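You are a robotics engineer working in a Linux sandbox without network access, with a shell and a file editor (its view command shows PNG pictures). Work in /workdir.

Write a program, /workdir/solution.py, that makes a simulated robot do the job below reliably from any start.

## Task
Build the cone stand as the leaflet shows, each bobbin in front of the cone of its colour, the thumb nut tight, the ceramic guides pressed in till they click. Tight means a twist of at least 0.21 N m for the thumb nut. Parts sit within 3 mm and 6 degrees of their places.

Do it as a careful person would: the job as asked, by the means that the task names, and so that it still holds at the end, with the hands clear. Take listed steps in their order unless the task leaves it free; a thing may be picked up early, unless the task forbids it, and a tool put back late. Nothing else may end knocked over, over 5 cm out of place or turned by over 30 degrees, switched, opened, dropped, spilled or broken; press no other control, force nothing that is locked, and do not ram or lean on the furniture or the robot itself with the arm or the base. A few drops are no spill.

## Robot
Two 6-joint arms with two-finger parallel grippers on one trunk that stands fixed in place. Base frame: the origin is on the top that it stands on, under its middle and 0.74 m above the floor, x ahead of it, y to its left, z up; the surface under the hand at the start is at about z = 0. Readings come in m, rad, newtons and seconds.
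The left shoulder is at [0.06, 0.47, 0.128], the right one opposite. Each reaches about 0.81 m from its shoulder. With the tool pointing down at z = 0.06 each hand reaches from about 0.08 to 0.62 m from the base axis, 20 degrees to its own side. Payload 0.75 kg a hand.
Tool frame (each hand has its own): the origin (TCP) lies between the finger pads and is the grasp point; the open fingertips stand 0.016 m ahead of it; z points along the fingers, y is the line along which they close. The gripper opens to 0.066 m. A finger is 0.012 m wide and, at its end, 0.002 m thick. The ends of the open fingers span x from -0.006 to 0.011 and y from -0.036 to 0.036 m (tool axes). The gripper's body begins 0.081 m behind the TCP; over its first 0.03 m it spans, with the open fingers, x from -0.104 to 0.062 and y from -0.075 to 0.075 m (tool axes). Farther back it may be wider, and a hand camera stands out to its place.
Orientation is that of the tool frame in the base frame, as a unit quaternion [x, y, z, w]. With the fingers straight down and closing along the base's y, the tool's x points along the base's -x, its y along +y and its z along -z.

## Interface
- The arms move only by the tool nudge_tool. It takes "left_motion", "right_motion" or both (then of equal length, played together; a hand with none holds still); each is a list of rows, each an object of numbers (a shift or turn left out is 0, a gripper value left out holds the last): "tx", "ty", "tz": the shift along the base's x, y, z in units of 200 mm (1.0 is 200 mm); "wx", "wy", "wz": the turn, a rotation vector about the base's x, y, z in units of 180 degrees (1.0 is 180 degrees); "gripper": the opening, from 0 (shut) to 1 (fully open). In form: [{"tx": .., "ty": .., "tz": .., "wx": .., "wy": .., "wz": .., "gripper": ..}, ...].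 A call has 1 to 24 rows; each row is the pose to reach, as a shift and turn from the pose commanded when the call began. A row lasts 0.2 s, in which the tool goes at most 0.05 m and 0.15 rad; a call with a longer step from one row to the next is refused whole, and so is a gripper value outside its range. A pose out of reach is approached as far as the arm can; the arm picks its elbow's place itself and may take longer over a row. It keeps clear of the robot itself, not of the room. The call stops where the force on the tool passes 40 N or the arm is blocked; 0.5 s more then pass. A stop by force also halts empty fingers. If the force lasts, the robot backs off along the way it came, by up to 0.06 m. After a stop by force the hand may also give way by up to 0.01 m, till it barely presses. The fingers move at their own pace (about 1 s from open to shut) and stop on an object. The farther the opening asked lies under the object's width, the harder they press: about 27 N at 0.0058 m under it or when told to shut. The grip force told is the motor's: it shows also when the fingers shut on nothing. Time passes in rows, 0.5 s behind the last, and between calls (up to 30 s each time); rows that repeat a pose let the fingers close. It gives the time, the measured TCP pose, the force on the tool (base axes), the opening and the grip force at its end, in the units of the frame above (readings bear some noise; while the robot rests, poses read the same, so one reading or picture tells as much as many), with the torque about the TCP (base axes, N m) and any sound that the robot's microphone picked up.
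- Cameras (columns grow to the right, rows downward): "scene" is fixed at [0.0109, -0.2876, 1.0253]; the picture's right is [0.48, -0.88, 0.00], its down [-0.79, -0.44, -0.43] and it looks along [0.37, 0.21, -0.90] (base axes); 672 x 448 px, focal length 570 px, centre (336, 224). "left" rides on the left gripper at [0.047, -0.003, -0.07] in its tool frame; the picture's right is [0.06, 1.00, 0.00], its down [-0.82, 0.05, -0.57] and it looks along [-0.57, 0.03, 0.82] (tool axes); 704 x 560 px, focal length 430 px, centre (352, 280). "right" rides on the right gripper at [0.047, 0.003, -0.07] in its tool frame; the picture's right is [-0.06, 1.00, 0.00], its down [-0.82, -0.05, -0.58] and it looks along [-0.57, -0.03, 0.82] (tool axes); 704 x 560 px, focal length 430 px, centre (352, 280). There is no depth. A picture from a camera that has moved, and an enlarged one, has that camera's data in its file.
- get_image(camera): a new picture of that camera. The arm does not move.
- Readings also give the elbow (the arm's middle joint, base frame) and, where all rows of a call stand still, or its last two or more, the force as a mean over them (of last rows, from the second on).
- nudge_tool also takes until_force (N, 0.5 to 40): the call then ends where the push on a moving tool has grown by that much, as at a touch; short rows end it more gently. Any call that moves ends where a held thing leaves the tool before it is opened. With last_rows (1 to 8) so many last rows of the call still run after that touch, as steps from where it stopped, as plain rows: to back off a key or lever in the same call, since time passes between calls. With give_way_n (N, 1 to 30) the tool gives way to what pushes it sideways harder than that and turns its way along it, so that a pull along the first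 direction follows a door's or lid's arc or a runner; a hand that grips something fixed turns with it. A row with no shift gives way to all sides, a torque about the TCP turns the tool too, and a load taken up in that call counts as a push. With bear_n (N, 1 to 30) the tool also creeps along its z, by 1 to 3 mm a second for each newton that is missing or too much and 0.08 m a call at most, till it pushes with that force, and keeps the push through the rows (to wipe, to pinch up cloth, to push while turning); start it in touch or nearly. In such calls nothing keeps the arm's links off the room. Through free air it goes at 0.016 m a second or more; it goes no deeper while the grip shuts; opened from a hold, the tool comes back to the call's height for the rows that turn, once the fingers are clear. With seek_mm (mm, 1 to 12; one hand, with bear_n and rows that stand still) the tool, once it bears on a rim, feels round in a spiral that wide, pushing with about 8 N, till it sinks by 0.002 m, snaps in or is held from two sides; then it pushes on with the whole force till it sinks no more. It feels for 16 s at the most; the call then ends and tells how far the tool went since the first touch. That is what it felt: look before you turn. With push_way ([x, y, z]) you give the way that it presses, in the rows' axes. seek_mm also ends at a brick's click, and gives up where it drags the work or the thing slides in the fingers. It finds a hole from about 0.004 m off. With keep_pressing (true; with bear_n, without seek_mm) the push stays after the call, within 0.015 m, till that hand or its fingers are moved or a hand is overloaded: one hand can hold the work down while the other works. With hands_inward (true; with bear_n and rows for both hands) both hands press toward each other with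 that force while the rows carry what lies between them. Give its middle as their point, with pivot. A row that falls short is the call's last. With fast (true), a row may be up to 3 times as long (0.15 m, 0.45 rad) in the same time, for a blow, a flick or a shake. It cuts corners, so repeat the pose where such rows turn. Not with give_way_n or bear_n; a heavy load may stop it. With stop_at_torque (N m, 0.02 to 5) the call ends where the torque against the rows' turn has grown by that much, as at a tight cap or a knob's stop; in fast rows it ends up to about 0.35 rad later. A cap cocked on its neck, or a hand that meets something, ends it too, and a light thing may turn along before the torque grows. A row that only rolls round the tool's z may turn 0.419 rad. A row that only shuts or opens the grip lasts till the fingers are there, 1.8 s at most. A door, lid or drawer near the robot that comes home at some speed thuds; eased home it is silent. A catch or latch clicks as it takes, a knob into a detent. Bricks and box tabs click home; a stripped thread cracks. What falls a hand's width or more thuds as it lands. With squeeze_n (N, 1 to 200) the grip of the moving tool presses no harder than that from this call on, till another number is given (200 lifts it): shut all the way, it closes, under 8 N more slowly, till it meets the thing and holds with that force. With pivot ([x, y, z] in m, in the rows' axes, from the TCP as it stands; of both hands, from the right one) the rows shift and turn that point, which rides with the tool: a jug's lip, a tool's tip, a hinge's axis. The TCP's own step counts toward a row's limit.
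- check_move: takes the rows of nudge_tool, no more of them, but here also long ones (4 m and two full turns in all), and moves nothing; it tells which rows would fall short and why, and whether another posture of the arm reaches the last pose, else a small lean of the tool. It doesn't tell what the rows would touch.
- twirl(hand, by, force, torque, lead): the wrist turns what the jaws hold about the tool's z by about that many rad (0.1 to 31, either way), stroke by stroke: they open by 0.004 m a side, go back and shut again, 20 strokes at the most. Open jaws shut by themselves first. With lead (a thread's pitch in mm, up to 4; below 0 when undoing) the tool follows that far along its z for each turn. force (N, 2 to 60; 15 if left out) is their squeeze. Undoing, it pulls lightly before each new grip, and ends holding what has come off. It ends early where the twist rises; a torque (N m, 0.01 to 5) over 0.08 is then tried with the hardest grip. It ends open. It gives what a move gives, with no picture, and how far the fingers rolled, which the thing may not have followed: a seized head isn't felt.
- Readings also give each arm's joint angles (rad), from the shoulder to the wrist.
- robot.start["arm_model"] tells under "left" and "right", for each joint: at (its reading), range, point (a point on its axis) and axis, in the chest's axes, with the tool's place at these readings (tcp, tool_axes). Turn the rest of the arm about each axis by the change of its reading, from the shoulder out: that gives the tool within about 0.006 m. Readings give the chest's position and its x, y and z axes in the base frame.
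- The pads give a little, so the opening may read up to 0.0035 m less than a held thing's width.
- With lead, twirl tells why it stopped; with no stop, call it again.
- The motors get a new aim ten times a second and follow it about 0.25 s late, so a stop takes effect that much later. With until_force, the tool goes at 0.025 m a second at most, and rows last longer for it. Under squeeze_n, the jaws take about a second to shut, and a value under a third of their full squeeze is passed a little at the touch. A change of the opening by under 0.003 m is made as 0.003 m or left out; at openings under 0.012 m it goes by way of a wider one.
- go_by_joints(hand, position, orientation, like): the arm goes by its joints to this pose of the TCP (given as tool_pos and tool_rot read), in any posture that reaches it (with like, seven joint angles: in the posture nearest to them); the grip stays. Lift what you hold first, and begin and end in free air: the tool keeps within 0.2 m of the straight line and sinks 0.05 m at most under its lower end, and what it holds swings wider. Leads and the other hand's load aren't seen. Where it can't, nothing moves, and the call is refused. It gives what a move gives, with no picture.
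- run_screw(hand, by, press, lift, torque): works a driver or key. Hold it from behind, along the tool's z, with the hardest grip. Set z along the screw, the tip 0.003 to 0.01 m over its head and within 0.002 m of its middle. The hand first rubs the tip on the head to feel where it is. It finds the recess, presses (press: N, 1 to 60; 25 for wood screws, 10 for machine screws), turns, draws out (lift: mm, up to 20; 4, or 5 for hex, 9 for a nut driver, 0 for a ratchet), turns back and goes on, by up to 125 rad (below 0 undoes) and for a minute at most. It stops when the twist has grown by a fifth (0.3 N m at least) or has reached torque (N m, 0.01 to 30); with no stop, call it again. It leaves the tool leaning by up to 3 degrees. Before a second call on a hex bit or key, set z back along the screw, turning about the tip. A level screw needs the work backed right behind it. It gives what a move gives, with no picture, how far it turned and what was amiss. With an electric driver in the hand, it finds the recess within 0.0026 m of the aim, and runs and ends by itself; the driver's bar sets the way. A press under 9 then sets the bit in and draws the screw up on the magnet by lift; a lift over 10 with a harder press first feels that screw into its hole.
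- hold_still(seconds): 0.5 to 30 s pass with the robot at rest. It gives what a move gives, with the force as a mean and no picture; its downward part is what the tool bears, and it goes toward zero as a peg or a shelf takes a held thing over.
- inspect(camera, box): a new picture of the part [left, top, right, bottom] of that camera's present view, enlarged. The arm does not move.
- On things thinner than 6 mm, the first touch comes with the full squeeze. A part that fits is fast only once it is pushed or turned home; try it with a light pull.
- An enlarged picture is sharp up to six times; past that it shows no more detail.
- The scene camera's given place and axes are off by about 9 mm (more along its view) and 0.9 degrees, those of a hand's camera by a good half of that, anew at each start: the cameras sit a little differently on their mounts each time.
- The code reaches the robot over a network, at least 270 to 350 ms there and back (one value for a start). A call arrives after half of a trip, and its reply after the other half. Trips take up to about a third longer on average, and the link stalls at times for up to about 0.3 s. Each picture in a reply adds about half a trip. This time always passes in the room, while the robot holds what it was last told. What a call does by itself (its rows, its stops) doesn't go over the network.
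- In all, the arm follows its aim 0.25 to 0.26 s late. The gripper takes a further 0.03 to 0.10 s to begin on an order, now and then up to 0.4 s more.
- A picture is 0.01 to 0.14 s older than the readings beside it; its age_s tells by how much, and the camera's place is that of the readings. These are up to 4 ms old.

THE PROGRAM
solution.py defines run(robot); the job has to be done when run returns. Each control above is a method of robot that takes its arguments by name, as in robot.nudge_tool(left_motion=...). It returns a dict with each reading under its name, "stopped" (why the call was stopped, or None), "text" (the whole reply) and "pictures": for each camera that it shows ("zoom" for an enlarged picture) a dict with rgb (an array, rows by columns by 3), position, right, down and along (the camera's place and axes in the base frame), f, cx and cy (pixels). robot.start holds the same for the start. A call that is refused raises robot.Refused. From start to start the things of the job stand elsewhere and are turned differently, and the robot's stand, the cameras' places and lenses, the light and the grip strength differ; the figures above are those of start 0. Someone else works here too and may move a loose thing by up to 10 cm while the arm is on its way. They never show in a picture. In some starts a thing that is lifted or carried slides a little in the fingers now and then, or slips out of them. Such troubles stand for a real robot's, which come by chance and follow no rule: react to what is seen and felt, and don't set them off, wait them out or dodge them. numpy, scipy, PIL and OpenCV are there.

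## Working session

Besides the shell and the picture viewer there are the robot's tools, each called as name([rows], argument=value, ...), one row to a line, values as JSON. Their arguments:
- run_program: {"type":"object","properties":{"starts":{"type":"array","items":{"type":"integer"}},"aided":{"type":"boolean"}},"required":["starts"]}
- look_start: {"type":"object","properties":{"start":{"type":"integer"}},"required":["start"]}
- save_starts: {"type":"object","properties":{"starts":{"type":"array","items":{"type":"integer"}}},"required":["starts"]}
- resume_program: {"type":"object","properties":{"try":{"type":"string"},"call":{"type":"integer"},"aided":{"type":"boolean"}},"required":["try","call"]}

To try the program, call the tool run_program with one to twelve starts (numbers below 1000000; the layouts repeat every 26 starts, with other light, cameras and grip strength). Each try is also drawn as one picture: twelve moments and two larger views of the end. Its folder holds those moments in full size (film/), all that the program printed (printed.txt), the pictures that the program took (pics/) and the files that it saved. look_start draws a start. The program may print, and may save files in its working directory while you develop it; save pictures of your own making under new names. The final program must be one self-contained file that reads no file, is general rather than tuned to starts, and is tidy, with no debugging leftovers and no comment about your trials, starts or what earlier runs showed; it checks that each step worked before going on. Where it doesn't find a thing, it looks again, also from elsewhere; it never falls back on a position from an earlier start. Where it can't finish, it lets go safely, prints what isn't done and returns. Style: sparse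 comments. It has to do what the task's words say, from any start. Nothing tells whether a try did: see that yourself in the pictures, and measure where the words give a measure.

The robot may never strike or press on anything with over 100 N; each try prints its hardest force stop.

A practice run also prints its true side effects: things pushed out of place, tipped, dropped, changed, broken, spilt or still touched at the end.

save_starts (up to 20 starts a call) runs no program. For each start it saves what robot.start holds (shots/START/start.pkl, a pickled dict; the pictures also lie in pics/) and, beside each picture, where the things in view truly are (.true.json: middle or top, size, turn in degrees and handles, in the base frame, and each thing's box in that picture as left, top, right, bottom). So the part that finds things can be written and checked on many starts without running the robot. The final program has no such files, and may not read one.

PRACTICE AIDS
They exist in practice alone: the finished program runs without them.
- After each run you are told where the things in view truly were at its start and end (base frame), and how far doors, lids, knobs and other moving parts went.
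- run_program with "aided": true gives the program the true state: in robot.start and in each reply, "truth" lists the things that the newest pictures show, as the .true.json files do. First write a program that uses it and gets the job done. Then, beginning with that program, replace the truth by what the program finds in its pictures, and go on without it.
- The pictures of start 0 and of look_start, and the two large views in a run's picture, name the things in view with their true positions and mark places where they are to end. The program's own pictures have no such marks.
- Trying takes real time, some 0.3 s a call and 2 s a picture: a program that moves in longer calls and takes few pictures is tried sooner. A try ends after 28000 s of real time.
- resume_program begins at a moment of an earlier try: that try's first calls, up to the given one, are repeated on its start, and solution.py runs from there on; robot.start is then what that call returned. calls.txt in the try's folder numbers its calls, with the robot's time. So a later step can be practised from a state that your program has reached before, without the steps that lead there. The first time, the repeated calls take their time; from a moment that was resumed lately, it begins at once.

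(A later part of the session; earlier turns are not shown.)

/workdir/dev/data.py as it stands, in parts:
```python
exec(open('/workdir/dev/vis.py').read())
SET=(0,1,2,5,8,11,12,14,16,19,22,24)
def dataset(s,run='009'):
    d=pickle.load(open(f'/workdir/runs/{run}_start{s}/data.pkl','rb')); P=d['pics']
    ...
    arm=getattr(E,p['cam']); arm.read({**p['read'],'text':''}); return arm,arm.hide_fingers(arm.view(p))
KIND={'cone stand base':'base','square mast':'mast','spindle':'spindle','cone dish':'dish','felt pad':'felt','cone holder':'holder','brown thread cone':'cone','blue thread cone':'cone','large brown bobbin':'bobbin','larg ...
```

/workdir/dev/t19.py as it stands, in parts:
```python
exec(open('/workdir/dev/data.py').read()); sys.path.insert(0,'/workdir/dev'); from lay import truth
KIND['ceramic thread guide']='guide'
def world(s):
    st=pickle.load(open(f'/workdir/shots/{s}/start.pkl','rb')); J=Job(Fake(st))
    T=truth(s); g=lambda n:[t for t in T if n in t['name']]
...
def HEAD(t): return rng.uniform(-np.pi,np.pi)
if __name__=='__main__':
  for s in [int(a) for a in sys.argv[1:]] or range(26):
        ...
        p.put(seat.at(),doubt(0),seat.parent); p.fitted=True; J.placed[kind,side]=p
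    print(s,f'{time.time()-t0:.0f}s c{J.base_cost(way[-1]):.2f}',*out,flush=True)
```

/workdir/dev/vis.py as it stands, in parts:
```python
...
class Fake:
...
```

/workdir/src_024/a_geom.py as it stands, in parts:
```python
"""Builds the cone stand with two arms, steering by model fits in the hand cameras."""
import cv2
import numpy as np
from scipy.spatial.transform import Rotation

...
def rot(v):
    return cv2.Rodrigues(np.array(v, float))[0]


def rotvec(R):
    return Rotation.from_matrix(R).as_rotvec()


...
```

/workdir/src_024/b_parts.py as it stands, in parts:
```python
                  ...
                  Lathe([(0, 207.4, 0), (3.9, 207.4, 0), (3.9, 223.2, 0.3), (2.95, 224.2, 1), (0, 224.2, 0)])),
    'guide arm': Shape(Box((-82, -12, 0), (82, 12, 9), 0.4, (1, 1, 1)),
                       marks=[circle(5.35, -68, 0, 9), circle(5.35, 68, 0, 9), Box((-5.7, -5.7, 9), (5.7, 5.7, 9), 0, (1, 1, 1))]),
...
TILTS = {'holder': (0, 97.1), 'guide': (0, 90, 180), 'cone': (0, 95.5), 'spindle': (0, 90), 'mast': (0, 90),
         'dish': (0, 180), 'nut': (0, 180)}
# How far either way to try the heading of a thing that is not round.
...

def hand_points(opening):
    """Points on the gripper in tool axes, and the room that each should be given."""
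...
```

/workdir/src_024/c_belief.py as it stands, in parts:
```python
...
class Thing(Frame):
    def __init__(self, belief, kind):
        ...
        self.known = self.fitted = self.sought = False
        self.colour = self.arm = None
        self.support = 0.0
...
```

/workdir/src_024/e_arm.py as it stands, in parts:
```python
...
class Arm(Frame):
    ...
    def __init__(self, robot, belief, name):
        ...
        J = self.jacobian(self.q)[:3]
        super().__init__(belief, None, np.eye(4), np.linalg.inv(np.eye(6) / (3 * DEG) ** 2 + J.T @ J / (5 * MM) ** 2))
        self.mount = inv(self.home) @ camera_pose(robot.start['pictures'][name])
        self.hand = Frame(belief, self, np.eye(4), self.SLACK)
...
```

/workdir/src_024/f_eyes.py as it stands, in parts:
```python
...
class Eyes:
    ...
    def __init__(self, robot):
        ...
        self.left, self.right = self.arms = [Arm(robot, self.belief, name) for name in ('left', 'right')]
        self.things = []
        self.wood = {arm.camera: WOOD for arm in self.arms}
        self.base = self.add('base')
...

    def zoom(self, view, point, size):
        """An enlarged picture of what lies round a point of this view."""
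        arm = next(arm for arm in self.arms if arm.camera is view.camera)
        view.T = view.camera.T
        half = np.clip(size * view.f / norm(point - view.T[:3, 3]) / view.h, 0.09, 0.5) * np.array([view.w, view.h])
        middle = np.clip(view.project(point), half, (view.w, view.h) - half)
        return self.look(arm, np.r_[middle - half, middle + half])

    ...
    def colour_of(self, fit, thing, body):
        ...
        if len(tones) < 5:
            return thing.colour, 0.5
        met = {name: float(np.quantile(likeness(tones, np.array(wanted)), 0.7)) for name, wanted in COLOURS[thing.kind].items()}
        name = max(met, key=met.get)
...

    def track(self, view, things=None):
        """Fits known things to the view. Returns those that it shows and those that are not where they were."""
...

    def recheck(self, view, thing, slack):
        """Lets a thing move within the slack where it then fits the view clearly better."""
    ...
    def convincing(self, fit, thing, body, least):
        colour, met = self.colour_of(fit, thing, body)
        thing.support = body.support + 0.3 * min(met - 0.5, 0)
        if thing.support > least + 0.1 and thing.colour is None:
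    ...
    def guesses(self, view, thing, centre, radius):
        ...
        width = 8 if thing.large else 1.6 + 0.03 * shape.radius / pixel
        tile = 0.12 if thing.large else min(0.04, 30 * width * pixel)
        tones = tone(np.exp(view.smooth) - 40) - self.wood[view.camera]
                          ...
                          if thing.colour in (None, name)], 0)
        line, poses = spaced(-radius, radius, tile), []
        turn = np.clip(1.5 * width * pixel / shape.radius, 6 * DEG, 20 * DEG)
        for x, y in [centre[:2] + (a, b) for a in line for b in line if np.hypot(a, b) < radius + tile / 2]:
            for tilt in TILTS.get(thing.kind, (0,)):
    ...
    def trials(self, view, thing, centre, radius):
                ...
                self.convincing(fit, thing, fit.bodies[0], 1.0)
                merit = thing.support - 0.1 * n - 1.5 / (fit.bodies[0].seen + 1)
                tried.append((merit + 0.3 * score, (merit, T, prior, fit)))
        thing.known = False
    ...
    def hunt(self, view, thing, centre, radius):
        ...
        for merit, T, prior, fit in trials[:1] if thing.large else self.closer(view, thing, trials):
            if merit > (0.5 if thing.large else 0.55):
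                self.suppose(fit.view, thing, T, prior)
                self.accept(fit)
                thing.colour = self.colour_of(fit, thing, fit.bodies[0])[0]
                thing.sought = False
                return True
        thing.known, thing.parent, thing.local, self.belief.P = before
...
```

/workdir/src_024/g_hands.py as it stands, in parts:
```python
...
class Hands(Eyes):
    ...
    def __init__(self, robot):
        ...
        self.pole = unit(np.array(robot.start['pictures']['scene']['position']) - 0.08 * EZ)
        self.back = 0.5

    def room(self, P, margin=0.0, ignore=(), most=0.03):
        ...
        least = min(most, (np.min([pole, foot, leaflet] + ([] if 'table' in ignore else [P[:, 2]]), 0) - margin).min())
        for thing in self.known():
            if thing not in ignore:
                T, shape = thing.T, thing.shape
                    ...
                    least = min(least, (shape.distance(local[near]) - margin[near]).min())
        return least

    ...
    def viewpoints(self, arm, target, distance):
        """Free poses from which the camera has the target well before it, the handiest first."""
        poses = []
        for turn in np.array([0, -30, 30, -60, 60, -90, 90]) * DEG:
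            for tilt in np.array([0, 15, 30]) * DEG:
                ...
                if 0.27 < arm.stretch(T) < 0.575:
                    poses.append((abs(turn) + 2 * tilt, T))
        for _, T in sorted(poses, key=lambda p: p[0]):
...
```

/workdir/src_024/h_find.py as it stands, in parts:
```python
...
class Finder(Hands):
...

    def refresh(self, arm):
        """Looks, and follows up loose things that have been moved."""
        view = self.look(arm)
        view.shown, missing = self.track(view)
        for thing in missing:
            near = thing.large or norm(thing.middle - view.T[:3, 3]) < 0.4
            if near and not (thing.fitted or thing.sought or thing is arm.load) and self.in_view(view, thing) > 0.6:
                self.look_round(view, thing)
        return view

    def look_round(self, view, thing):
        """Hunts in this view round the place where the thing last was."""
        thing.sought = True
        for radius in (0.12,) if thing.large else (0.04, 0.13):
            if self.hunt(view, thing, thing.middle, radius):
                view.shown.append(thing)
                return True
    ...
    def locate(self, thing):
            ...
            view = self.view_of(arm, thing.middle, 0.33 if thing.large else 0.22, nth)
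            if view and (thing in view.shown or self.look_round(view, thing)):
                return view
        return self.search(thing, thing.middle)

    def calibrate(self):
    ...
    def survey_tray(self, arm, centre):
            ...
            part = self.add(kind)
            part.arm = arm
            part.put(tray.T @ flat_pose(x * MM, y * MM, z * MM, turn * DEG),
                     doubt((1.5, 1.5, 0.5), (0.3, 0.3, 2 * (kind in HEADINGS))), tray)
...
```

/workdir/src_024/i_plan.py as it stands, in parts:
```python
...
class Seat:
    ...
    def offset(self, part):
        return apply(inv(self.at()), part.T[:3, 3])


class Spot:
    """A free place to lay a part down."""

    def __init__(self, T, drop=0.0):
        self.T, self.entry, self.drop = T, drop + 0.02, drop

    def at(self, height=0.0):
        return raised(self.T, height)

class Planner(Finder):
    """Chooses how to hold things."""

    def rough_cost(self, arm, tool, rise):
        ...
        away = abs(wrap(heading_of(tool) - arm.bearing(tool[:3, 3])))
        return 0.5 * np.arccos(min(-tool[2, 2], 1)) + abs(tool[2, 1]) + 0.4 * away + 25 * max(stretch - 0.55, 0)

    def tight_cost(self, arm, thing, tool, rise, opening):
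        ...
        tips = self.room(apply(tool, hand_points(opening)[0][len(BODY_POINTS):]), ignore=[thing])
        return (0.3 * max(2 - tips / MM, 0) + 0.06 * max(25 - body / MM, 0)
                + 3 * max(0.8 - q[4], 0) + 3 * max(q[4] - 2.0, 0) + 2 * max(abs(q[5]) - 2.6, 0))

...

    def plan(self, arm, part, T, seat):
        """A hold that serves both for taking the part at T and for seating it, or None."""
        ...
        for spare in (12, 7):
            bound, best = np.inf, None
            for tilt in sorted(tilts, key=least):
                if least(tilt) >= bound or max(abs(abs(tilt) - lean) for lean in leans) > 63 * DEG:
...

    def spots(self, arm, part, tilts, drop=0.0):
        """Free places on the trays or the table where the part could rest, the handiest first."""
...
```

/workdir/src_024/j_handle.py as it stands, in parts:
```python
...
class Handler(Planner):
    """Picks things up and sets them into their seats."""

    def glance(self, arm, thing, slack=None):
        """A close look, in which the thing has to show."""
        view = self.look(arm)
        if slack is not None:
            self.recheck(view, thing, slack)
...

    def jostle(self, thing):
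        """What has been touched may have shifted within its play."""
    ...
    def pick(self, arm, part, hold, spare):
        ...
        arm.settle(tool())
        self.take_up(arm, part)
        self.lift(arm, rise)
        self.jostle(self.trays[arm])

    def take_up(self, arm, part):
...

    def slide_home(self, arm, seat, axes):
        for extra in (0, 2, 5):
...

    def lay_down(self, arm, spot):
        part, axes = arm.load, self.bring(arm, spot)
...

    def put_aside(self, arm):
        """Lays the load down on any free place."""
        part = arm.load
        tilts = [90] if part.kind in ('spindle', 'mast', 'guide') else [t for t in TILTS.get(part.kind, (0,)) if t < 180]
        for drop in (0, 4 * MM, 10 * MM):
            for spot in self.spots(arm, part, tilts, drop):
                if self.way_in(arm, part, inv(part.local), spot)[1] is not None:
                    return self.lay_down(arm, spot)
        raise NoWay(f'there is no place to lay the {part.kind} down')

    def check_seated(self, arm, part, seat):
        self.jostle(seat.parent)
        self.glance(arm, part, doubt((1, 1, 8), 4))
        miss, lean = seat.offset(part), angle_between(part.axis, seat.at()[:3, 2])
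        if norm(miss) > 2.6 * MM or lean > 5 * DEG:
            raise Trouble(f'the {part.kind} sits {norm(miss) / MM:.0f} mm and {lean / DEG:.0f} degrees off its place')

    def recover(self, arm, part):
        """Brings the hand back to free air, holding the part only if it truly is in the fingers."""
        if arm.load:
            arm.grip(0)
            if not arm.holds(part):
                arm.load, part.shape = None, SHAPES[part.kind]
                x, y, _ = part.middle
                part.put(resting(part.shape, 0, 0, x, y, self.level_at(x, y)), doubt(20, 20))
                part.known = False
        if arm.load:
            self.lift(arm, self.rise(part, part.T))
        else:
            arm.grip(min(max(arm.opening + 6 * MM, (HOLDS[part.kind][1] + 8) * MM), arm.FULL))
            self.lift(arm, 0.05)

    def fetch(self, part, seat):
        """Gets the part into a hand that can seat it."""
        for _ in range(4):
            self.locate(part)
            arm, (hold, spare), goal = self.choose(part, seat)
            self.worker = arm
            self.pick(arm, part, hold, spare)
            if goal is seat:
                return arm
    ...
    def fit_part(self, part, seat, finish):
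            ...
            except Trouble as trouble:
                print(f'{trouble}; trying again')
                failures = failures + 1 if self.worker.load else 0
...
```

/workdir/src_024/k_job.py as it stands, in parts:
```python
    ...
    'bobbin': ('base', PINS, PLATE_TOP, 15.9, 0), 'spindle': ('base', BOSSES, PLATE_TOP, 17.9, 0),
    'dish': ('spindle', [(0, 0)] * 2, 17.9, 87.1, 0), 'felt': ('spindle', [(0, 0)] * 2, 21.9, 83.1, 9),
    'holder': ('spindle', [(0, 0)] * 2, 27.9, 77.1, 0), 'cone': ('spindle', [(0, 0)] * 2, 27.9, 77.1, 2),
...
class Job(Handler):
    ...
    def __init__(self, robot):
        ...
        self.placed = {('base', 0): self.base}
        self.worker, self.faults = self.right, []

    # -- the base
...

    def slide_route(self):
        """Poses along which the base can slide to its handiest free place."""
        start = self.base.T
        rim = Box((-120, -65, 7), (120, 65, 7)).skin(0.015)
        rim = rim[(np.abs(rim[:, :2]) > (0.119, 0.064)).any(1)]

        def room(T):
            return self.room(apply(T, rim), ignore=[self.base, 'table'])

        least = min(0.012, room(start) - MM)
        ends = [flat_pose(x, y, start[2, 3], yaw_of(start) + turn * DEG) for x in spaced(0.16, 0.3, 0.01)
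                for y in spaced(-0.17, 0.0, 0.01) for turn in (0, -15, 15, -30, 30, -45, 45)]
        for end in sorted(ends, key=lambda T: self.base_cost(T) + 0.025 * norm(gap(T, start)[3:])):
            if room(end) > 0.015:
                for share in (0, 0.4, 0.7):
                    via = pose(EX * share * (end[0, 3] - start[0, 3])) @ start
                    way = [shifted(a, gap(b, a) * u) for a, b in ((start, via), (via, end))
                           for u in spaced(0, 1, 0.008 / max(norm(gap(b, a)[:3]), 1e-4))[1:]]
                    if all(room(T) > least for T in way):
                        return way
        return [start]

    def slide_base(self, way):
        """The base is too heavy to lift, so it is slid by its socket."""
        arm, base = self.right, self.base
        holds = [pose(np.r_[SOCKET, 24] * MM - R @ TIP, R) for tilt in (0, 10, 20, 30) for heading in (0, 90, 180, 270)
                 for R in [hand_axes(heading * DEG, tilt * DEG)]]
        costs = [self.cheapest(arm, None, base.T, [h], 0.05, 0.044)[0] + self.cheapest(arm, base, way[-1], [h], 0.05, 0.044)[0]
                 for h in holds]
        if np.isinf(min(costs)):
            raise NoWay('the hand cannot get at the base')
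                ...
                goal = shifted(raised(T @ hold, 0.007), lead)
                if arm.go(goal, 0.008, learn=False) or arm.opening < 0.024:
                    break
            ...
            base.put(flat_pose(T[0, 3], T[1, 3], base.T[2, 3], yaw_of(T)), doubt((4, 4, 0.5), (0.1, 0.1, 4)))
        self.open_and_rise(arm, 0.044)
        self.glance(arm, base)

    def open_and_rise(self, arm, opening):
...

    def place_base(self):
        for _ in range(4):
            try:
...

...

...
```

```bash
cd /workdir; python3 - <<'E'
import re
def sub(path, old, new, count=1):
    s=open(path).read()
    assert s.count(old)>=1, (path, old)
    open(path,'w').write(s.replace(old,new,count))
p='src/f_eyes.py'
s=open(p).read()
a=s.index('    def track(self, view, things=None):'); b=s.index('    def recheck(')
s=s[:a]+'''    def vagueness(self, view, thing):
        """By how much the thing may stand elsewhere, as the camera sees it."""
        H = (thing.motion(thing.middle) - view.camera.motion(thing.middle))[:3]
        return float(np.sqrt(np.trace(H @ self.belief.P @ H.T)))

    def sift(self, view, things, tries):
        """Fits the things, leaving out those that don't show. Returns the fit, those in it and the rest."""
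        least = {t: 0.55 if t.large and self.vagueness(view, t) > 4 * MM else 0.4 for t in things}
        missing = []
        while things:
            fit = self.compare(view, things, missing).solve(tries, 0.65)
            poor = [t for t, b in zip(things, fit.bodies) if not self.convincing(fit, t, b, least[t]) and b.seen > 8]
            if not poor:
                return fit, things, missing
            missing += poor
            things = [t for t in things if t not in poor]
        return None, [], missing

    def track(self, view):
        """Fits known things to the view. Returns those that it shows and those that are not where they were."""
        view.T = view.camera.T
        shares = {t: self.in_view(view, t) for t in self.known()}
        slivers = [t for t in shares if t.large and shares[t] < 0.15 and self.vagueness(view, t) > 3 * MM]
        things = [t for t in shares if shares[t] > 0.02 and not any(t.rides_on(s) for s in slivers)]
        anchors = [t for t in things if t.large and shares[t] > 0.25]
        result = self.sift(view, things, 3)
        supports = np.array([t.support for t in anchors])
        if (supports < 0.55).any():
            before = self.belief.P.copy()
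            self.doubt_all(view, anchors)
            wide = self.sift(view, things, 5)
            gains = np.array([t.support for t in anchors]) - supports
            if gains.sum() > 0.15 and (supports + gains)[gains.argmax()] > 0.62:
                result = wide
            else:
                self.belief.P = before
        fit, things, missing = result
        if fit:
            self.accept(fit)
            self.note_wood(fit, things)
        view.T = view.camera.T
        return [t for i, t in enumerate(things) if fit.bodies[i].seen > 8], missing

    def doubt_all(self, view, anchors):
        """Allows for an earlier misfit of the arm or of the large things."""
        arm = self.arm_of(view)
        arm.loosen(0.15 * arm.prior)
        for thing in anchors:
            thing.loosen(doubt((6, 6, 0.5), (0.1, 0.1, 2)))

'''+s[b:]
s=s.replace('''        arm = next(arm for arm in self.arms if arm.camera is view.camera)
        view.T''','''        view.T''').replace("return self.look(arm, np.r_[middle - half, middle + half])","return self.look(self.arm_of(view), np.r_[middle - half, middle + half])")
s=s.replace('''    def zoom(self''','''    def arm_of(self, view):
        return next(arm for arm in self.arms if arm.camera is view.camera)

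    def zoom(self''')
s=s.replace('''        line, poses = spaced(-radius, radius, tile), []
        turn = np.clip(1.5 * width * pixel / shape.radius, 6 * DEG, 20 * DEG)
''','''        borders = spaced(-radius, radius, tile)
        line, tile, poses = (borders[1:] + borders[:-1]) / 2, borders[1] - borders[0], []
        turn = np.clip(1.5 * width * pixel / shape.radius, (6 if thing.large else 10) * DEG, 20 * DEG)
''')
s=s.replace("tile = 0.12 if thing.large else min(0.04, 30 * width * pixel)","tile = 0.12 if thing.large else np.clip(30 * width * pixel, 0.025, 0.04)")
s=s.replace('''                merit = thing.support - 0.1 * n - 1.5 / (fit.bodies[0].seen + 1)
''','''                merit = thing.support - 0.1 * n - 0.05 * (T[2, 2] < -0.5) - 1.5 / (fit.bodies[0].seen + 1)
''')
s=s.replace('''            if merit > (0.5 if thing.large else 0.55):
                self.suppose(fit.view, thing, T, prior)
                self.accept(fit)
                thing.colour = self.colour_of(fit, thing, fit.bodies[0])[0]
                thing.sought = False
''','''            colour, met = self.colour_of(fit, thing, fit.bodies[0])
            if merit > 0.55 and met is not None:
                self.suppose(fit.view, thing, T, prior)
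                self.accept(fit)
                thing.colour, thing.sought = colour, False
                self.back = max(self.back, apply(thing.T, thing.shape.skin)[:, 0].max() + 0.005)
''')
s=s.replace("            return thing.colour, 0.5\n","            return thing.colour, None\n")
s=s.replace("thing.support = body.support + 0.3 * min(met - 0.5, 0)","thing.support = body.support + (0 if met is None else 0.3 * min(met - 0.5, 0))")
s=s.replace("        self.things = []\n","        self.things, self.back = [], 0.49\n")
open(p,'w').write(s)
sub('src/g_hands.py',"        self.back = 0.5\n","")
sub('src/e_arm.py',"""        super().__init__(belief, None, np.eye(4), np.linalg.inv(np.eye(6) / (3 * DEG) ** 2 + J.T @ J / (5 * MM) ** 2))
""","""        self.prior = np.linalg.inv(np.eye(6) / (3 * DEG) ** 2 + J.T @ J / (5 * MM) ** 2)
        super().__init__(belief, None, np.eye(4), self.prior)
""")
E
grep -n "mark_leaflet" src/*.py dev/*.py; python3 dev/lay.py >/dev/null; python3 - <<'E'
import sys; sys.path.insert(0,'/workdir/dev')
from lay import truth
import json
print(json.dumps(truth(5)[0])[:400])
E
```

```text
src/h_find.py:101:        self.mark_leaflet()
src/h_find.py:107:        self.mark_leaflet()
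src/h_find.py:109:    def mark_leaflet(self):
dev/t19.py:23:    J.mark_leaflet(); return J
{"name": "cone stand base", "centre": [0.357, -0.152, 0.021], "size": [0.24, 0.13, 0.042], "yaw": 6.0, "tilt": 0, "foot_top_z": [0.0, 0.042], "box": [0, 161, 31, 235]}
```

```bash
cd /workdir; python3 - <<'E'
def sub(path, old, new, count=1):
    s=open(path).read()
    assert s.count(old)>=1, (path, old)
    open(path,'w').write(s.replace(old,new,count))
def between(path,a,b,new):
    s=open(path).read(); i=s.index(a); j=s.index(b,i) if b else len(s)
    open(path,'w').write(s[:i]+new+s[j:])
sub('src/f_eyes.py','[], 0.49','[], 0.495')
sub('src/a_geom.py','import cv2\n','from itertools import islice\n\nimport cv2\n')
sub('src/a_geom.py','from scipy.spatial','from scipy.ndimage import map_coordinates\nfrom scipy.spatial')
# --- finding
p='src/h_find.py'
between(p,'    def refresh(','    def look_round(','''    def refresh(self, arm):
        """Looks, and follows up loose things that have been moved."""
        view = self.look(arm)
        view.shown, missing = self.track(view)
        if [thing for thing in missing if thing.large and self.follow_up(view, thing)]:
            view.shown, missing = self.track(view)
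        for thing in missing:
            self.follow_up(view, thing)
        return view

    def follow_up(self, view, thing):
        near = thing.large or norm(thing.middle - view.T[:3, 3]) < 0.4
        free = not (thing.fitted or thing.sought or any(thing is arm.load for arm in self.arms))
        return near and free and self.in_view(view, thing) > 0.6 and self.look_round(view, thing)

''')
sub(p,"        self.mark_leaflet()\n","")
between(p,"        self.mark_leaflet()\n",None,"")
sub(p,'''            part.arm = arm
''','''            part.arm, part.home = arm, (x, y, z)
''')
sub('src/c_belief.py',"self.colour = self.arm = None","self.colour = self.arm = self.home = None")
sub('src/g_hands.py','''        poses = []
        for turn''','''        poses, others = [], [Body(t.shape, t.T) for t in self.known() if not t.large and norm(t.middle - target) > 0.015]
        for turn''')
sub('src/g_hands.py','''                    poses.append((abs(turn) + 2 * tilt, T))''','''                    hidden = first_hit(others, eye, (target - eye)[None])[0] < 0.95
                    poses.append((abs(turn) + 2 * tilt + 2 * hidden, T))''')
# --- planning
p='src/i_plan.py'
sub(p,'''        return apply(inv(self.at()), part.T[:3, 3])
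''','''        return apply(inv(self.at()), part.T[:3, 3])

    def turn(self, part):
        """By how much the part is turned in the seat, where that makes a difference."""
        period = HOLDS[part.kind][2] * DEG
        return wrap(yaw_of(inv(self.at()) @ part.T), period) if period else 0.0

    def has(self, part):
        lean = angle_between(part.axis, self.at()[:3, 2])
        return norm(self.offset(part)) < 2.6 * MM and max(lean, abs(self.turn(part))) < 5.5 * DEG
''')
sub(p,'''    """Chooses how to hold things."""
''','''    """Chooses how to hold things. A hold that leaves no room for error costs more than is fair."""

    FAIR = 3.5
''')
sub(p,'''        return 0.5 * np.arccos(min(-tool[2, 2], 1)) + abs(tool[2, 1]) + 0.4 * away + 25 * max(stretch - 0.55, 0)
''','''        return (0.5 * np.arccos(min(-tool[2, 2], 1)) + abs(tool[2, 1]) + 0.4 * away + 25 * max(stretch - 0.55, 0)
                + self.FAIR * (stretch > 0.582))
''')
sub(p,'''        return (0.3 * max(2 - tips / MM, 0) + 0.06 * max(25 - body / MM, 0)
''','''        marginal = body < 8 * MM or q[4] < 0.4 or np.abs(arm.limits - q[:, None]).min() < 0.16
        return (0.3 * max(2 - tips / MM, 0) + 0.06 * max(25 - body / MM, 0) + self.FAIR * marginal
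''')
sub(p,"    def plan(self, arm, part, T, seat):","    def plan(self, arm, part, T, seat, most):")
sub(p,"            bound, best = np.inf, None\n","            bound, best = most, None\n")
between(p,'    def spots(',None,'''    def places(self, arm, part):
        """Free places on the trays or the table with room for the part, the handiest first."""
        grid = [(x, y) for x in spaced(0.15, 0.42, 0.03) for y in spaced(-0.57, 0.33, 0.03)]
        size = norm(part.shape.high - part.shape.low) / 2 + 0.015
        disc = np.array([(r * np.cos(a), r * np.sin(a)) for r in spaced(0, size, 0.01) for a in spaced(0, 6, 0.4)])
        given = []
        for place in sorted(np.array(grid), key=lambda p: abs(norm(p - arm.shoulder[:2]) - 0.36) + 0.1 * abs(p[1])):
            level = self.level_at(*place)
            if (all(norm(place - other) > 0.07 for other in given)
                    and self.room(np.c_[place + disc, np.full(len(disc), level + 3 * MM)], ignore=[part]) > 2.5 * MM
                    and all(abs(self.level_at(*p) - level) < MM for p in place + disc[-16:])):
                given.append(place)
                yield (*place, level)

    def standing(self, arm, part, place, drop=0.0):
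        return [] if part.kind in SLENDER else [Spot(resting(part.shape, arm.bearing(place), 0, *place), drop)]

    def lying(self, arm, part, place, drop=0.0):
        return [Spot(resting(part.shape, arm.bearing(place) + turn * DEG, tilt * DEG, *place), drop)
                for tilt in TILTS.get(part.kind, ()) if 0 < tilt < 180 for turn in (180, 0, 90, -90)]

    def stopovers(self, part, seat, most):
        """Spots from which the part can go on: standing ones, then lying ones."""
        arm, upright = part.arm, []
        for place in islice(self.places(arm, part), 4):
            for spot in self.standing(arm, part, place):
                if self.plan(arm, part, spot.T, seat, most):
                    upright.append(spot)
                    yield spot
        for place in islice(self.places(arm, part), 4 * (part.axis[2] < 0.7)):
            for spot in self.lying(arm, part, place)[:2]:
                if any(self.plan(arm, part, spot.T, goal, most) for goal in upright[:1] + [seat]):
                    yield spot

    def choose(self, part, seat, fussy):
        """The arm, hold and goal for the part's next trip: straight to its seat, or to a spot from which it can get there."""
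        arms = sorted(self.arms, key=lambda arm: arm is not part.arm)
        for most in (self.FAIR, np.inf) if fussy else (np.inf,):
            for arm in arms[:1 if part.kind == 'nut' else 2]:
                plan = self.plan(arm, part, part.T, seat, most)
                if plan:
                    return arm, plan, seat
            for spot in self.stopovers(part, seat, most):
                for arm in arms:
                    plan = self.plan(arm, part, part.T, spot, most)
                    if plan:
                        return arm, plan, spot
        raise NoWay(f'no hand can get at the {part.kind}')
''')
p='src/b_parts.py'
sub(p,"""         'dish': (0, 180), 'nut': (0, 180)}""","""         'dish': (0, 90, 180), 'nut': (0, 90, 180), 'bobbin': (0, 90)}
# Too slender to stand free: how deep each stands in its block.
SLENDER = {'spindle': 22, 'mast': 30}""")
# --- handling
p='src/j_handle.py'
between(p,'    def glance(','    def jostle(','''    def glance(self, arm, thing, *slacks):
        """A close look, in which the thing has to show. It may have moved within the slacks, the least first."""
        view = self.look(arm)
        for slack in slacks or [None]:
            if slack is not None:
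                self.recheck(view, thing, slack)
            shown, missing = self.track(view)
            if thing in shown:
                break
        else:
            raise Trouble(f'the {thing.kind} does not show where it should be')
        if self.base in missing and self.in_view(view, self.base) > 0.3:
            self.base.sought = True
            raise Trouble('the base does not show where it should be')

    def see_load(self, arm):
        """The load may have slid or turned between the fingers."""
        part = arm.load
        pivot = TIP - part.local[:3, 3]
        part.loosen(doubt((0.3, 0.05, 0.3), (0.1, 0.5, 0.1), pivot))
        self.glance(arm, part, doubt((4, 0.3, 4), (3, 12, 3), pivot), doubt((8, 0.5, 12), (5, 25, 5), pivot))

''')
sub(p,'''        self.take_up(arm, part)
        self.lift(arm, rise)
        self.jostle(self.trays[arm])
''','''        self.origin = part.T, part.parent
        self.take_up(arm, part)
        self.jostle(self.origin[1] or self.trays[arm])
        self.lift(arm, rise)
''')
between(p,'    def slide_home(','    def lay_down(','''    def open_width(self, arm, part):
        return min((HOLDS[part.kind][1] + 6) * MM, arm.FULL)

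    def lowest(self, arm, seat, axes):
        """The least height over its seat at which the load can be let go with room for the fingers."""
        opening = self.open_width(arm, arm.load)
        return next((height for height in spaced(seat.drop, seat.drop + 0.012, MM)
                     if self.hand_room(arm, self.aim(arm, seat, height, axes), opening) > 0.3 * seat.drop), seat.drop)

    def slide_home(self, arm, seat, axes):
        for extra in (0, 2, 5):
            low = self.lowest(arm, seat, axes)
            if seat.offset(arm.load)[2] < low + 1.5 * MM + 0.2 * seat.drop:
                return True
            arm.go(self.aim(arm, seat, low - extra * MM, axes), 0.01, learn=False)
            self.see_load(arm)
        return seat.offset(arm.load)[2] < self.lowest(arm, seat, axes) + 2.5 * MM

    def let_go(self, arm, T, cov, parent=None):
        part, arm.load = arm.load, None
        for _ in range(3):
            arm.grip(self.open_width(arm, part))
            if arm.opening > self.open_width(arm, part) - 3 * MM:
                break
            arm.grip(0)
            self.lift(arm, 0.006)
        part.put(T, cov, parent)
        part.shape = SHAPES[part.kind]
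        self.lift(arm, max(apply(T, part.shape.skin)[:, 2].max() - apply(arm.tool, TIP)[2], 0) + 0.02)

''')
between(p,'    def put_aside(',None,'''    def put_aside(self, arm):
        """Puts the load back into its block, or down on any free place."""
        part = arm.load
        if part.kind in SLENDER:
            home = Seat(self.trays[part.arm], *part.home, SLENDER[part.kind])
            if self.way_in(arm, part, inv(part.local), home)[1] is not None:
                self.mate(arm, home)
                return self.release(arm, part, home)
        for drop in (0, 4 * MM, 10 * MM):
            for place in islice(self.places(arm, part), 8):
                for spot in self.standing(arm, part, place, drop) + self.lying(arm, part, place, drop):
                    if self.way_in(arm, part, inv(part.local), spot)[1] is not None:
                        return self.lay_down(arm, spot)
        raise NoWay(f'there is no place to lay the {part.kind} down')

    def release(self, arm, part, seat):
        self.let_go(arm, seat.at() @ flat_pose(0, 0, 0, seat.turn(part)), doubt((0.3, 0.3, 1.5), 1.0), seat.parent)
        self.check_seated(arm, part, seat)

    def check_seated(self, arm, part, seat):
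        self.jostle(seat.parent)
        self.glance(arm, part, doubt((1, 1, 8), 4))
        if not seat.has(part):
            raise Trouble(f'the {part.kind} sits {norm(seat.offset(part)) / MM:.0f} mm off its place')

    def note_loss(self, arm, seat):
        """A thing that has slipped out is first sought where it would fall to."""
        part, arm.load = arm.load, None
        part.shape = SHAPES[part.kind]
        x, y, _ = part.middle
        for T, parent in (self.origin, (seat.at(), seat.parent)):
            if norm(apply(T, part.shape.centre)[:2] - (x, y)) < 0.015:
                return part.put(T, doubt((2, 2, 3), 2), parent)
        part.put(resting(part.shape, 0, 0, x, y, self.level_at(x, y)), doubt(5, 5))
        part.known = False

    def recover(self, arm, part, seat):
        """Brings the hand back to free air, holding the part only if it truly is in the fingers."""
        if arm.load:
            arm.grip(0)
            if not arm.holds(part):
                self.note_loss(arm, seat)
        if arm.load:
            self.lift(arm, self.rise(part, part.T))
        else:
            arm.grip(min(max(arm.opening + 6 * MM, (HOLDS[part.kind][1] + 8) * MM), arm.FULL))
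            self.lift(arm, 0.05)

    def fetch(self, part, seat):
        """Gets the part into a hand that can seat it. Returns that arm, or None where the part is in its seat."""
        for trip in range(5):
            self.locate(part)
            if seat.has(part):
                return part.put(seat.at() @ flat_pose(0, 0, 0, seat.turn(part)), doubt(0.7, 1.0), seat.parent)
            arm, (hold, spare), goal = self.choose(part, seat, trip < 3)
            self.worker = arm
            self.pick(arm, part, hold, spare)
            if goal is seat:
                return arm
            self.lay_down(arm, goal)
        raise Trouble(f'the {part.kind} cannot be brought into reach')

    def fit_part(self, part, seat, finish):
        """Seats a part, taking it up again after any mishap."""
        failures, self.worker = 0, part.arm
        for _ in range(10):
            try:
                if self.base.sought:
                    self.locate(self.base)
                if self.worker.load and failures % 2 == 0:
                    self.put_aside(self.worker)
                arm = self.worker if self.worker.load else self.fetch(part, seat)
                if arm:
                    self.mate(arm, seat)
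                    finish(arm, part, seat)
                part.fitted = True
                return
            except Trouble as trouble:
                print(f'{trouble}; trying again')
                failures = failures + 1 if self.worker.load else 0
                try:
                    self.recover(self.worker, part, seat)
                except Trouble:
                    self.recover(self.worker, part, seat)
        raise Lost(f'the {part.kind} could not be fitted')
''')
sub(p,'''    """Picks things up and sets them into their seats."""
''','''    """Picks things up and sets them into their seats."""

    def __init__(self, robot):
        super().__init__(robot)
        self.worker, self.origin = self.right, None
''')
sub('src/h_find.py','''            if view and (thing in view.shown or self.look_round(view, thing)):
                return view
''','''            if view and (thing in view.shown or self.look_round(view, thing)):
                thing.sought = False
                return view
''')
p='src/k_job.py'
sub(p,"        self.worker, self.faults = self.right, []\n","        self.faults = []\n")
sub(p,"21.9, 83.1, 9)","21.9, 83.1, 11)")
between(p,'    def slide_route(','    def slide_base(','''    def slide_route(self):
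        """Poses along which the base can slide to its handiest free place. It follows a turn only while it slides."""
        start, cell = self.base.T, 0.006
        rim = Box((-120, -65, 0), (120, 65, 0)).skin(0.015)
        rim = rim[(np.abs(rim[:, :2]) > (0.119, 0.064)).any(1)]
        free = np.array([[self.room(np.array([[x, y, 0.007]]), ignore=[self.base, 'table']) for y in np.arange(-0.42, 0.2, cell)]
                         for x in np.arange(0, 0.58, cell)])

        def room(T):
            return map_coordinates(free, (apply(T, rim)[:, :2] + (0, 0.42)).T / cell, order=1).min()

        least = min(0.012, room(start) - MM)
        ends = [flat_pose(x, y, start[2, 3], yaw_of(start) + turn * DEG) for x in spaced(0.16, 0.3, 0.01)
                for y in spaced(-0.17, 0.0, 0.01) for turn in range(-50, 51, 10)]
        vias = [np.array([x, start[1, 3] + y]) for x in np.r_[start[0, 3], 0.17:0.39:0.03] for y in (0, -0.02, 0.02)]
        for end in sorted(ends, key=lambda T: self.base_cost(T) + 0.025 * norm(gap(T, start)[3:])):
            if room(end) < 0.015:
                continue
            turn, (a, b) = gap(end, start)[5], (start[:2, 3], end[:2, 3])
            for via in sorted(vias, key=lambda p: norm(p - a) + norm(b - p)):
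                marks = np.cumsum([0, norm(via - a) + 1e-6, norm(b - via) + 1e-6])
                if marks[2] > 0.3 * abs(turn):
                    way = [flat_pose(*[np.interp(s, marks, c) for c in zip(a, via, b)], start[2, 3], yaw_of(start) + turn * s / marks[2])
                           for s in spaced(0, marks[2], 0.008)[1:]]
                    if all(room(T) > least for T in way):
                        return way
        return [start]

''')
sub(p,'''        costs = [self.cheapest(arm, None, base.T, [h], 0.05, 0.044)[0] + self.cheapest(arm, base, way[-1], [h], 0.05, 0.044)[0]
                 for h in holds]
''','''        costs = [self.cheapest(arm, None, base.T, [h], 0.05, 0.044)[0]
                 + max(self.cheapest(arm, base, T, [h], 0.05, 0.044)[0] for T in way[::-4]) for h in holds]
''')
sub(p,"or arm.opening < 0.024:","or not 0.024 < arm.opening < 0.032:")
sub(p,'''        self.open_and_rise(arm, 0.044)
        self.glance(arm, base)
''','''        self.open_and_rise(arm, 0.046)
''')
between(p,'    def place_base(','    # -- the thumb nut','''    def place_base(self):
        self.locate(self.base)
        for _ in range(4):
            way = self.slide_route()
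            if self.base_cost(self.base.T) < self.base_cost(way[-1]) + 0.025:
                return
            try:
                self.slide_base(way)
            except Trouble as trouble:
                print(f'{trouble}; trying again')
                self.open_and_rise(self.right, 0.05)
            self.locate(self.base)

''')
E
cat > dev/sim.py <<'E'
"""kinematic dry run: no pictures, perfect belief; tests planning and routing"""
exec(open('/workdir/dev/vis.py').read()); sys.path.insert(0,'/workdir/dev'); from lay import truth
exec(open('/workdir/dev/data.py').read().split('def dataset')[0].split('\n',1)[1]); 
KIND={'cone stand base':'base','square mast':'mast','spindle':'spindle','cone dish':'dish','felt pad':'felt','cone holder':'holder','brown thread cone':'cone','blue thread cone':'cone','large brown bobbin':'bobbin','large blue bobbin':'bobbin','guide arm':'guide arm','thick washer':'washer','thumb nut':'nut'}
rng=np.random.default_rng(0); OUT=[]; J=None
def follow(self,path,grip=None,learn=True,**k):
    if grip is not None: self.opening=grip
    if learn:
        r=min(J.way_room(self,q,self.opening) for q in path[len(path)//6:len(path)*5//6+1]) if len(path)>8 else 1
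        if r<-0.003 and J.moving: OUT.append(f'HIT{r*1e3:.0f}')
    self.q=path[-1]+rng.normal(size=6)*.0007; self.parked=False; self.command=self.fk(self.q)
def grip(self,opening,**k): self.opening=opening if opening>0 else J.width
Arm.follow=follow; Arm.grip=grip
class V: pass
class Dry(Job):
    moving=False; width=.028
    def refresh(s,arm): v=V(); v.shown=list(s.things); return v
    def glance(s,*a): pass
    def travel(s,*a):
        s.moving=True
        try: return super().travel(*a)
        finally: s.moving=False
    def see_load(s,arm):
        if rng.random()<.15: arm.load.local=pose(TIP)@shifted(np.eye(4),rng.normal(size=6)*[.001,0,.001,0,.03,0])@pose(-TIP)@arm.load.local
    def take_up(s,arm,part): s.width=HOLDS[part.kind][1]*MM; super().take_up(arm,part)
    def choose(s,part,seat,f):
        t=time.time(); r=super().choose(part,seat,f); h=r[1][0]
        OUT.append(f'{part.kind[:3]}{np.arctan2(-h[2,0],-h[2,2])/DEG:.0f}'+('' if r[0] is part.arm else '*')+('' if r[2] is seat else '>up' if r[2].T[2,2]>.9 else '>lie')+('' if r[1][1]>.01 else 't')+(f'({time.time()-t:.0f}s)' if time.time()-t>5 else ''))
        return r
    def screw_down(s,nut,seat): nut.put(seat.at(),doubt(0),seat.parent); s.open_and_rise(s.right,.043); return .3
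    def press(s,arm,g,seat): super().press(arm,g,seat); arm.snaps+=1
    def slide_base(s,way): s.width=.028; super().slide_base(way); s.base.put(way[-1],doubt(0)); OUT.append(f'slide{len(way)*8}')
def print_(*a): OUT.append('['+' '.join(map(str,a)).replace('; trying again','')+']')
import builtins; print=print_
def world(s):
    global J
    st=pickle.load(open(f'/workdir/shots/{s}/start.pkl','rb')); J=Dry(Fake(st))
    T=truth(s); g=lambda n:[t for t in T if n in t['name']]
    b=g('base')[0]; J.base.put(flat_pose(*b['centre'][:2],0,b['yaw']*DEG),doubt(0)); J.base.arm=J.right
    sp=sorted(g('spindle'),key=lambda t:t['centre'][0])[0]; L=flat_pose(*sp['centre'][:2],0,(sp['yaw']-90)*DEG)@pose((0,.09,0))
    m=g('mast')[0]; R=flat_pose(*m['centre'][:2],0,(m['yaw']+90)*DEG)@pose((-.075,.07,0))
    used=set()
    for arm,X in ((J.left,L),(J.right,R)):
        tray=J.trays[arm]; tray.put(X,doubt(0)); tray.arm=arm; rest=[]
        for n,(kind,x,y,z,turn) in enumerate(TRAYS[tray.kind]):
            p=J.add(kind); p.arm=arm; p.home=(x,y,z); p.put(X@flat_pose(x*MM,y*MM,z*MM,turn*DEG),doubt(0),tray); p.colour=SIDES[n%2] if kind=='cone' else SIDES[1-n%2]
            c=[i for i,t in enumerate(T) if KIND.get(t['name'])==kind and norm(t['centre']-p.middle)<.005]
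            if c: used.add(c[0])
            else: rest.append(p)
        for p in rest:
            c=[i for i,t in enumerate(T) if KIND.get(t['name'])==p.kind and i not in used]
            if c:
                t=T[c[0]]; used.add(c[0])
                if t['tilt']>60: p.put(resting(p.shape,rng.uniform(-3.14,3.14),TILTS[p.kind][1]*DEG,*t['centre'][:2],J.level_at(*t['centre'][:2])),doubt(0))
                else: p.put(pose(t['centre']-p.shape.centre),doubt(0))
    J.back=max(J.back,max(apply(t.T,t.shape.skin)[:,0].max() for t in J.known())+.005)
    for a in J.arms: a.follow(J.lifted(a,a.q,.26) or [a.q],a.FULL)
    return J
def scatter(p,reach=.1,lie=.6):
    for _ in range(200):
        x,y=p.middle[:2]+rng.uniform(-reach,reach,2); tilts=TILTS.get(p.kind,(0,)); tilt=rng.choice(tilts[1:]) if len(tilts)>1 and (rng.random()<lie or p.kind in SLENDER) else 0
        T=resting(p.shape,rng.uniform(-3.14,3.14),tilt*DEG,x,y,J.level_at(x,y))
        if J.room(apply(T,p.shape.skin)+EZ*.002,ignore=[p])>.0015: p.put(T,doubt(0)); OUT.append(f'<{p.kind} {x:.2f} {y:.2f} {tilt:.0f}>'); return
if __name__=='__main__':
  mode=sys.argv[1]; rng=np.random.default_rng(int(sys.argv[2]))
  for s in [int(a) for a in sys.argv[3:]] or range(26):
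    t0=time.time(); OUT.clear(); world(s)
    loose=[t for t in J.things if not t.large]
    if mode=='g':
        for p in loose:
            if p.kind in('guide','holder'): scatter(p,.1,.8)
    if mode=='r':
        for i in rng.permutation(len(loose))[:4]: scatter(loose[i],.12)
    try: J.place_base(); OUT.append(f'c{J.base_cost(J.base.T):.2f}'); J.build()
    except (Lost,Trouble) as e: OUT.append(f'STOP {e}')
    J.withdraw()
    o=[x for i,x in enumerate(OUT) if i==0 or x!=OUT[i-1] or x[0]!='[']
    builtins.print(s,f'{time.time()-t0:.0f}s',*o,flush=True)
E
export OMP_NUM_THREADS=1; (python3 dev/sim.py n 0 $(seq 0 12) > /tmp/s1.txt 2>&1 &); python3 dev/sim.py n 0 $(seq 13 25) > /tmp/s2.txt 2>&1; sleep 20; cat /tmp/s1.txt /tmp/s2.txt
```

```text
Still running in the background as job /tmp/bash_jobs.1000/d342e9d09e47 (pid 5068).
```

```bash
cat /tmp/s1.txt /tmp/s2.txt
```

```text
0 66s slide144 c0.58 bob-15(5s) bob7 spi23 spi23 dis23 dis23 fel23 fel23 hol23 hol23 con23 con30 mas-0 gui-0 was-0 nut-0 gui-0 gui7
1 59s slide176 c0.58 bob-7 bob7 spi23 spi15 dis23 dis15 fel23 fel7 hol23 hol15 con30 con15 mas-0 gui-0 was7 nut-0 gui7 gui-0
2 57s slide176 c0.56 bob-7(5s) bob-0 spi15 spi15 dis15 dis30 fel15 fel15 hol15 hol60 con23 con23 mas-0 gui7 was7 nut-0 gui-0 gui7
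3 71s slide304 slide112 c0.55 bob15 bob7 spi15 spi15 dis15 dis15 fel15 fel15 hol23 hol23 con23 con23 mas-0 gui7 was7 nut-0 gui7 gui-0
4 70s slide216 c0.58 bob-15(6s) bob7 spi23 spi23 dis23 dis23 fel15 fel23 hol23 hol23 con30 con30 mas-0 gui-0 was7 nut-0 gui-7 [no free way for the right hand] gui7
13 67s slide176 c0.56 bob-7 bob7 spi15 spi15 dis15 dis15 fel15 fel15 hol23 hol15 con23 con23 mas-0 gui7 was7 nut-0 gui7 gui-0
14 59s slide160 c0.56 bob-7 bob7 spi15 spi15 dis23 dis15(5s) fel15 fel15 hol23 hol15 con23 con23 mas-0 gui7 was7 nut-0 gui-0 gui7
15 58s slide224 c0.56 bob-15(5s) bob7 spi15 spi15 dis15 dis15 fel15 fel15 hol23 hol23 con23 con23 mas-0 gui7 was7 nut-0 gui-0 gui7
16 59s slide128 c0.55 bob15 bob-0 spi15 spi15 dis15 dis15 fel15 fel15 hol23 hol23 con23 con23 mas-0 gui7 was7 nut-0 gui7 gui-0
17 79s slide192 slide232 c0.56 bob-7(6s) bob7 spi15 spi15 dis15 dis30(5s) fel15 fel15 hol23 hol23 con23 con23 mas-0 gui7 was7 nut-0 gui-0 [no free way for the right hand] gui7
18 53s slide176 c0.56 bob15 bob7 spi15 spi15 dis23 dis15 fel15 fel15 hol23 hol15 con23 con23 mas-0 gui7 was7 nut-0 gui7 gui-0
19 46s slide192 c0.62 bob-15 bob7 spi-0 spi30 dis7 dis30 fel-0 fel30 hol-0 hol60 con7 con30 mas-0 gui7 was7 nut-0 gui15 gui-0
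20 64s slide216 slide184 c0.56 bob7(5s) bob7 spi15 spi15 dis15 dis15 fel15 fel15 hol15 hol23 con23 con23 mas-0 gui7 was7 nut-0 gui-0 gui7
21 57s slide176 slide304 c0.56 bob-7 bob-15 spi15 spi15 dis15 dis15 fel15 fel15 hol23 hol15 con23 con23 mas-0 gui7 was7 nut-0 gui7 gui-0
```

```bash
cd /workdir; pkill -f dev/sim.py; export OMP_NUM_THREADS=1; python3 -m cProfile -o /tmp/p.out dev/sim.py n 0 4 >/dev/null; python3 -c "
import pstats; pstats.Stats('/tmp/p.out').sort_stats('cumtime').print_stats(32)" | tail -36 | cut -c1-150
```

```text
   ncalls  tottime  percall  cumtime  percall filename:lineno(function)
    408/1    0.006    0.000   60.818   60.818 {built-in method builtins.exec}
        1    0.000    0.000   60.818   60.818 dev/sim.py:1(<module>)
        1    0.000    0.000   44.564   44.564 /workdir/src/k_job.py:271(build)
       18    0.000    0.000   44.564    2.476 /workdir/src/k_job.py:259(step)
       18    0.000    0.000   42.241    2.347 /workdir/src/j_handle.py:231(fit_part)
    29725   13.478    0.000   32.868    0.001 /workdir/src/g_hands.py:14(room)
       18    0.000    0.000   31.638    1.758 /workdir/src/j_handle.py:217(fetch)
      454    0.016    0.000   28.504    0.063 /workdir/src/i_plan.py:72(cheapest)
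     1437    0.054    0.000   28.148    0.020 /workdir/src/i_plan.py:58(tight_cost)
       18    0.001    0.000   23.860    1.326 dev/sim.py:26(choose)
       18    0.000    0.000   23.859    1.326 /workdir/src/i_plan.py:160(choose)
       18    0.005    0.000   23.859    1.326 /workdir/src/i_plan.py:94(plan)
     5906    0.171    0.000   22.235    0.004 /workdir/src/g_hands.py:31(hand_room)
      230    0.003    0.000   18.048    0.078 /workdir/src/i_plan.py:89(way_in)
       67    0.001    0.000   16.934    0.253 dev/sim.py:19(travel)
       67    0.001    0.000   16.933    0.253 /workdir/src/g_hands.py:87(travel)
     4260    0.147    0.000   15.817    0.004 /workdir/src/e_arm.py:134(joints_for)
        1    0.001    0.001   15.453   15.453 /workdir/src/k_job.py:95(place_base)
    30225    4.151    0.000   14.566    0.000 /workdir/src/e_arm.py:97(chain)
       67    0.030    0.000   14.118    0.211 /workdir/src/g_hands.py:59(route)
  1618772   14.049    0.000   14.049    0.000 {method 'reduce' of 'numpy.ufunc' objects}
     2998    0.025    0.000   13.901    0.005 /workdir/src/g_hands.py:40(way_room)
     4217    0.468    0.000   13.883    0.003 /workdir/src/e_arm.py:116(ik)
   691790    0.458    0.000   12.392    0.000 {method 'max' of 'numpy.ndarray' objects}
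        2    0.070    0.035   11.839    5.920 /workdir/src/k_job.py:32(slide_route)
      986    0.007    0.000   11.411    0.012 {built-in method builtins.any}
     3738    0.031    0.000   11.404    0.003 /workdir/src/i_plan.py:64(<genexpr>)
       18    0.001    0.000   10.437    0.580 /workdir/src/j_handle.py:116(mate)
       18    0.001    0.000    9.700    0.539 /workdir/src/j_handle.py:94(bring)
   199205    0.362    0.000    8.666    0.000 /workdir/src/a_geom.py:28(rot)
   199205    8.108    0.000    8.108    0.000 {Rodrigues}
```

```bash
cd /workdir; python3 - <<'E'
exec(open('dev/edit.py').read()) if False else None
open('dev/edit.py','w').write('''def sub(path, old, new, count=1):
    path='/workdir/src/'+path if '/' not in path else path
    s=open(path).read()
    assert s.count(old)>=1, (path, old)
    open(path,'w').write(s.replace(old,new,count))
def between(path,a,b,new):
    path='/workdir/src/'+path if '/' not in path else path
    s=open(path).read(); i=s.index(a); j=s.index(b,i) if b else len(s)
    open(path,'w').write(s[:i]+new+s[j:])
''')
exec(open('dev/edit.py').read())
sub('a_geom.py','''    return cv2.Rodrigues(np.array(v, float))[0]
''','''    x, y, z = map(float, v)
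    angle = math.sqrt(x * x + y * y + z * z) + 1e-12
    c, s, k = math.cos(angle), math.sin(angle) / angle, 2 * (math.sin(angle / 2) / angle) ** 2
    return np.array([[c + k * x * x, k * x * y - s * z, k * x * z + s * y],
                     [k * x * y + s * z, c + k * y * y, k * y * z - s * x],
                     [k * x * z - s * y, k * y * z + s * x, c + k * z * z]])
''')
sub('a_geom.py','from itertools','import math\nfrom itertools')
sub('a_geom.py','''    return Rotation.from_matrix(R).as_rotvec()
''','''    return cv2.Rodrigues(np.ascontiguousarray(R))[0].ravel() if np.trace(R) > 0 else Rotation.from_matrix(R).as_rotvec()
''') if False else None
between('g_hands.py','''        for thing in self.known():
            if thing not in ignore:''','        return least','''        columns = np.ascontiguousarray(P.T)
        low, high, widest = columns.min(1), columns.max(1), margin.max()
        for thing in self.known():
            T, shape = thing.T, thing.shape
            middle = T[:3, :3] @ shape.centre + T[:3, 3]
            if thing not in ignore and np.maximum(low - middle, middle - high).max() - shape.radius - widest < least:
                local = T[:3, :3].T @ (columns - T[:3, 3:])
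                near = np.maximum(shape.low[:, None] - local, local - shape.high[:, None]).max(0) - margin < least
                if near.any():
                    least = min(least, (shape.distance(local.T[near]) - margin[near]).min())
''')
sub('b_parts.py','''def hand_points(opening):''','''def hand_points(opening):''')
E
cat > /tmp/b.py <<'E'
exec(open('/workdir/dev/vis.py').read())
import timeit
R=rot([.1,.2,.3]); print(np.abs(R-cv2.Rodrigues(np.array([.1,.2,.3]))[0]).max())
for e in ('rot(EZ)','rotvec(R)','hand_points(.03)','pose(EX,R)','np.cross(EX,EY)','norm(EX)'): print(e,timeit.timeit(e,globals=globals(),number=2000)/2e-3)
print(len(BODY_POINTS),len(FINGER_POINTS))
E
export OMP_NUM_THREADS=1; python3 /tmp/b.py;  python3 -m cProfile -o /tmp/p.out dev/sim.py n 0 4 >/dev/null; python3 -c "
import pstats; pstats.Stats('/tmp/p.out').sort_stats('tottime').print_stats(12)" | tail -18 | cut -c1-150
```

```text
3.682609772681644e-13
rot(EZ) 3.3781134998207563
rotvec(R) 102.57178800020483
hand_points(.03) 42.26026400010596
pose(EX,R) 2.66206299966143
np.cross(EX,EY) 23.360139499345678
norm(EX) 2.2997559999566874
850 174
   Ordered by: internal time
   List reduced from 2445 to 12 due to restriction <12>

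   ncalls  tottime  percall  cumtime  percall filename:lineno(function)
    29725    7.620    0.000   16.466    0.001 /workdir/src/g_hands.py:14(room)
  1227529    3.338    0.000    3.338    0.000 {method 'reduce' of 'numpy.ufunc' objects}
    33340    2.994    0.000    6.378    0.000 /workdir/src/e_arm.py:97(chain)
1177684/626360    1.247    0.000    1.980    0.000 /workdir/src/c_belief.py:66(T)
   217895    1.228    0.000    1.897    0.000 /workdir/src/a_geom.py:29(rot)
    26180    1.173    0.000    4.120    0.000 /workdir/src/a_geom.py:38(rotvec)
    52602    1.070    0.000    1.703    0.000 /workdir/src/a_geom.py:159(distance)
   486928    0.790    0.000    0.790    0.000 {built-in method numpy.array}
```

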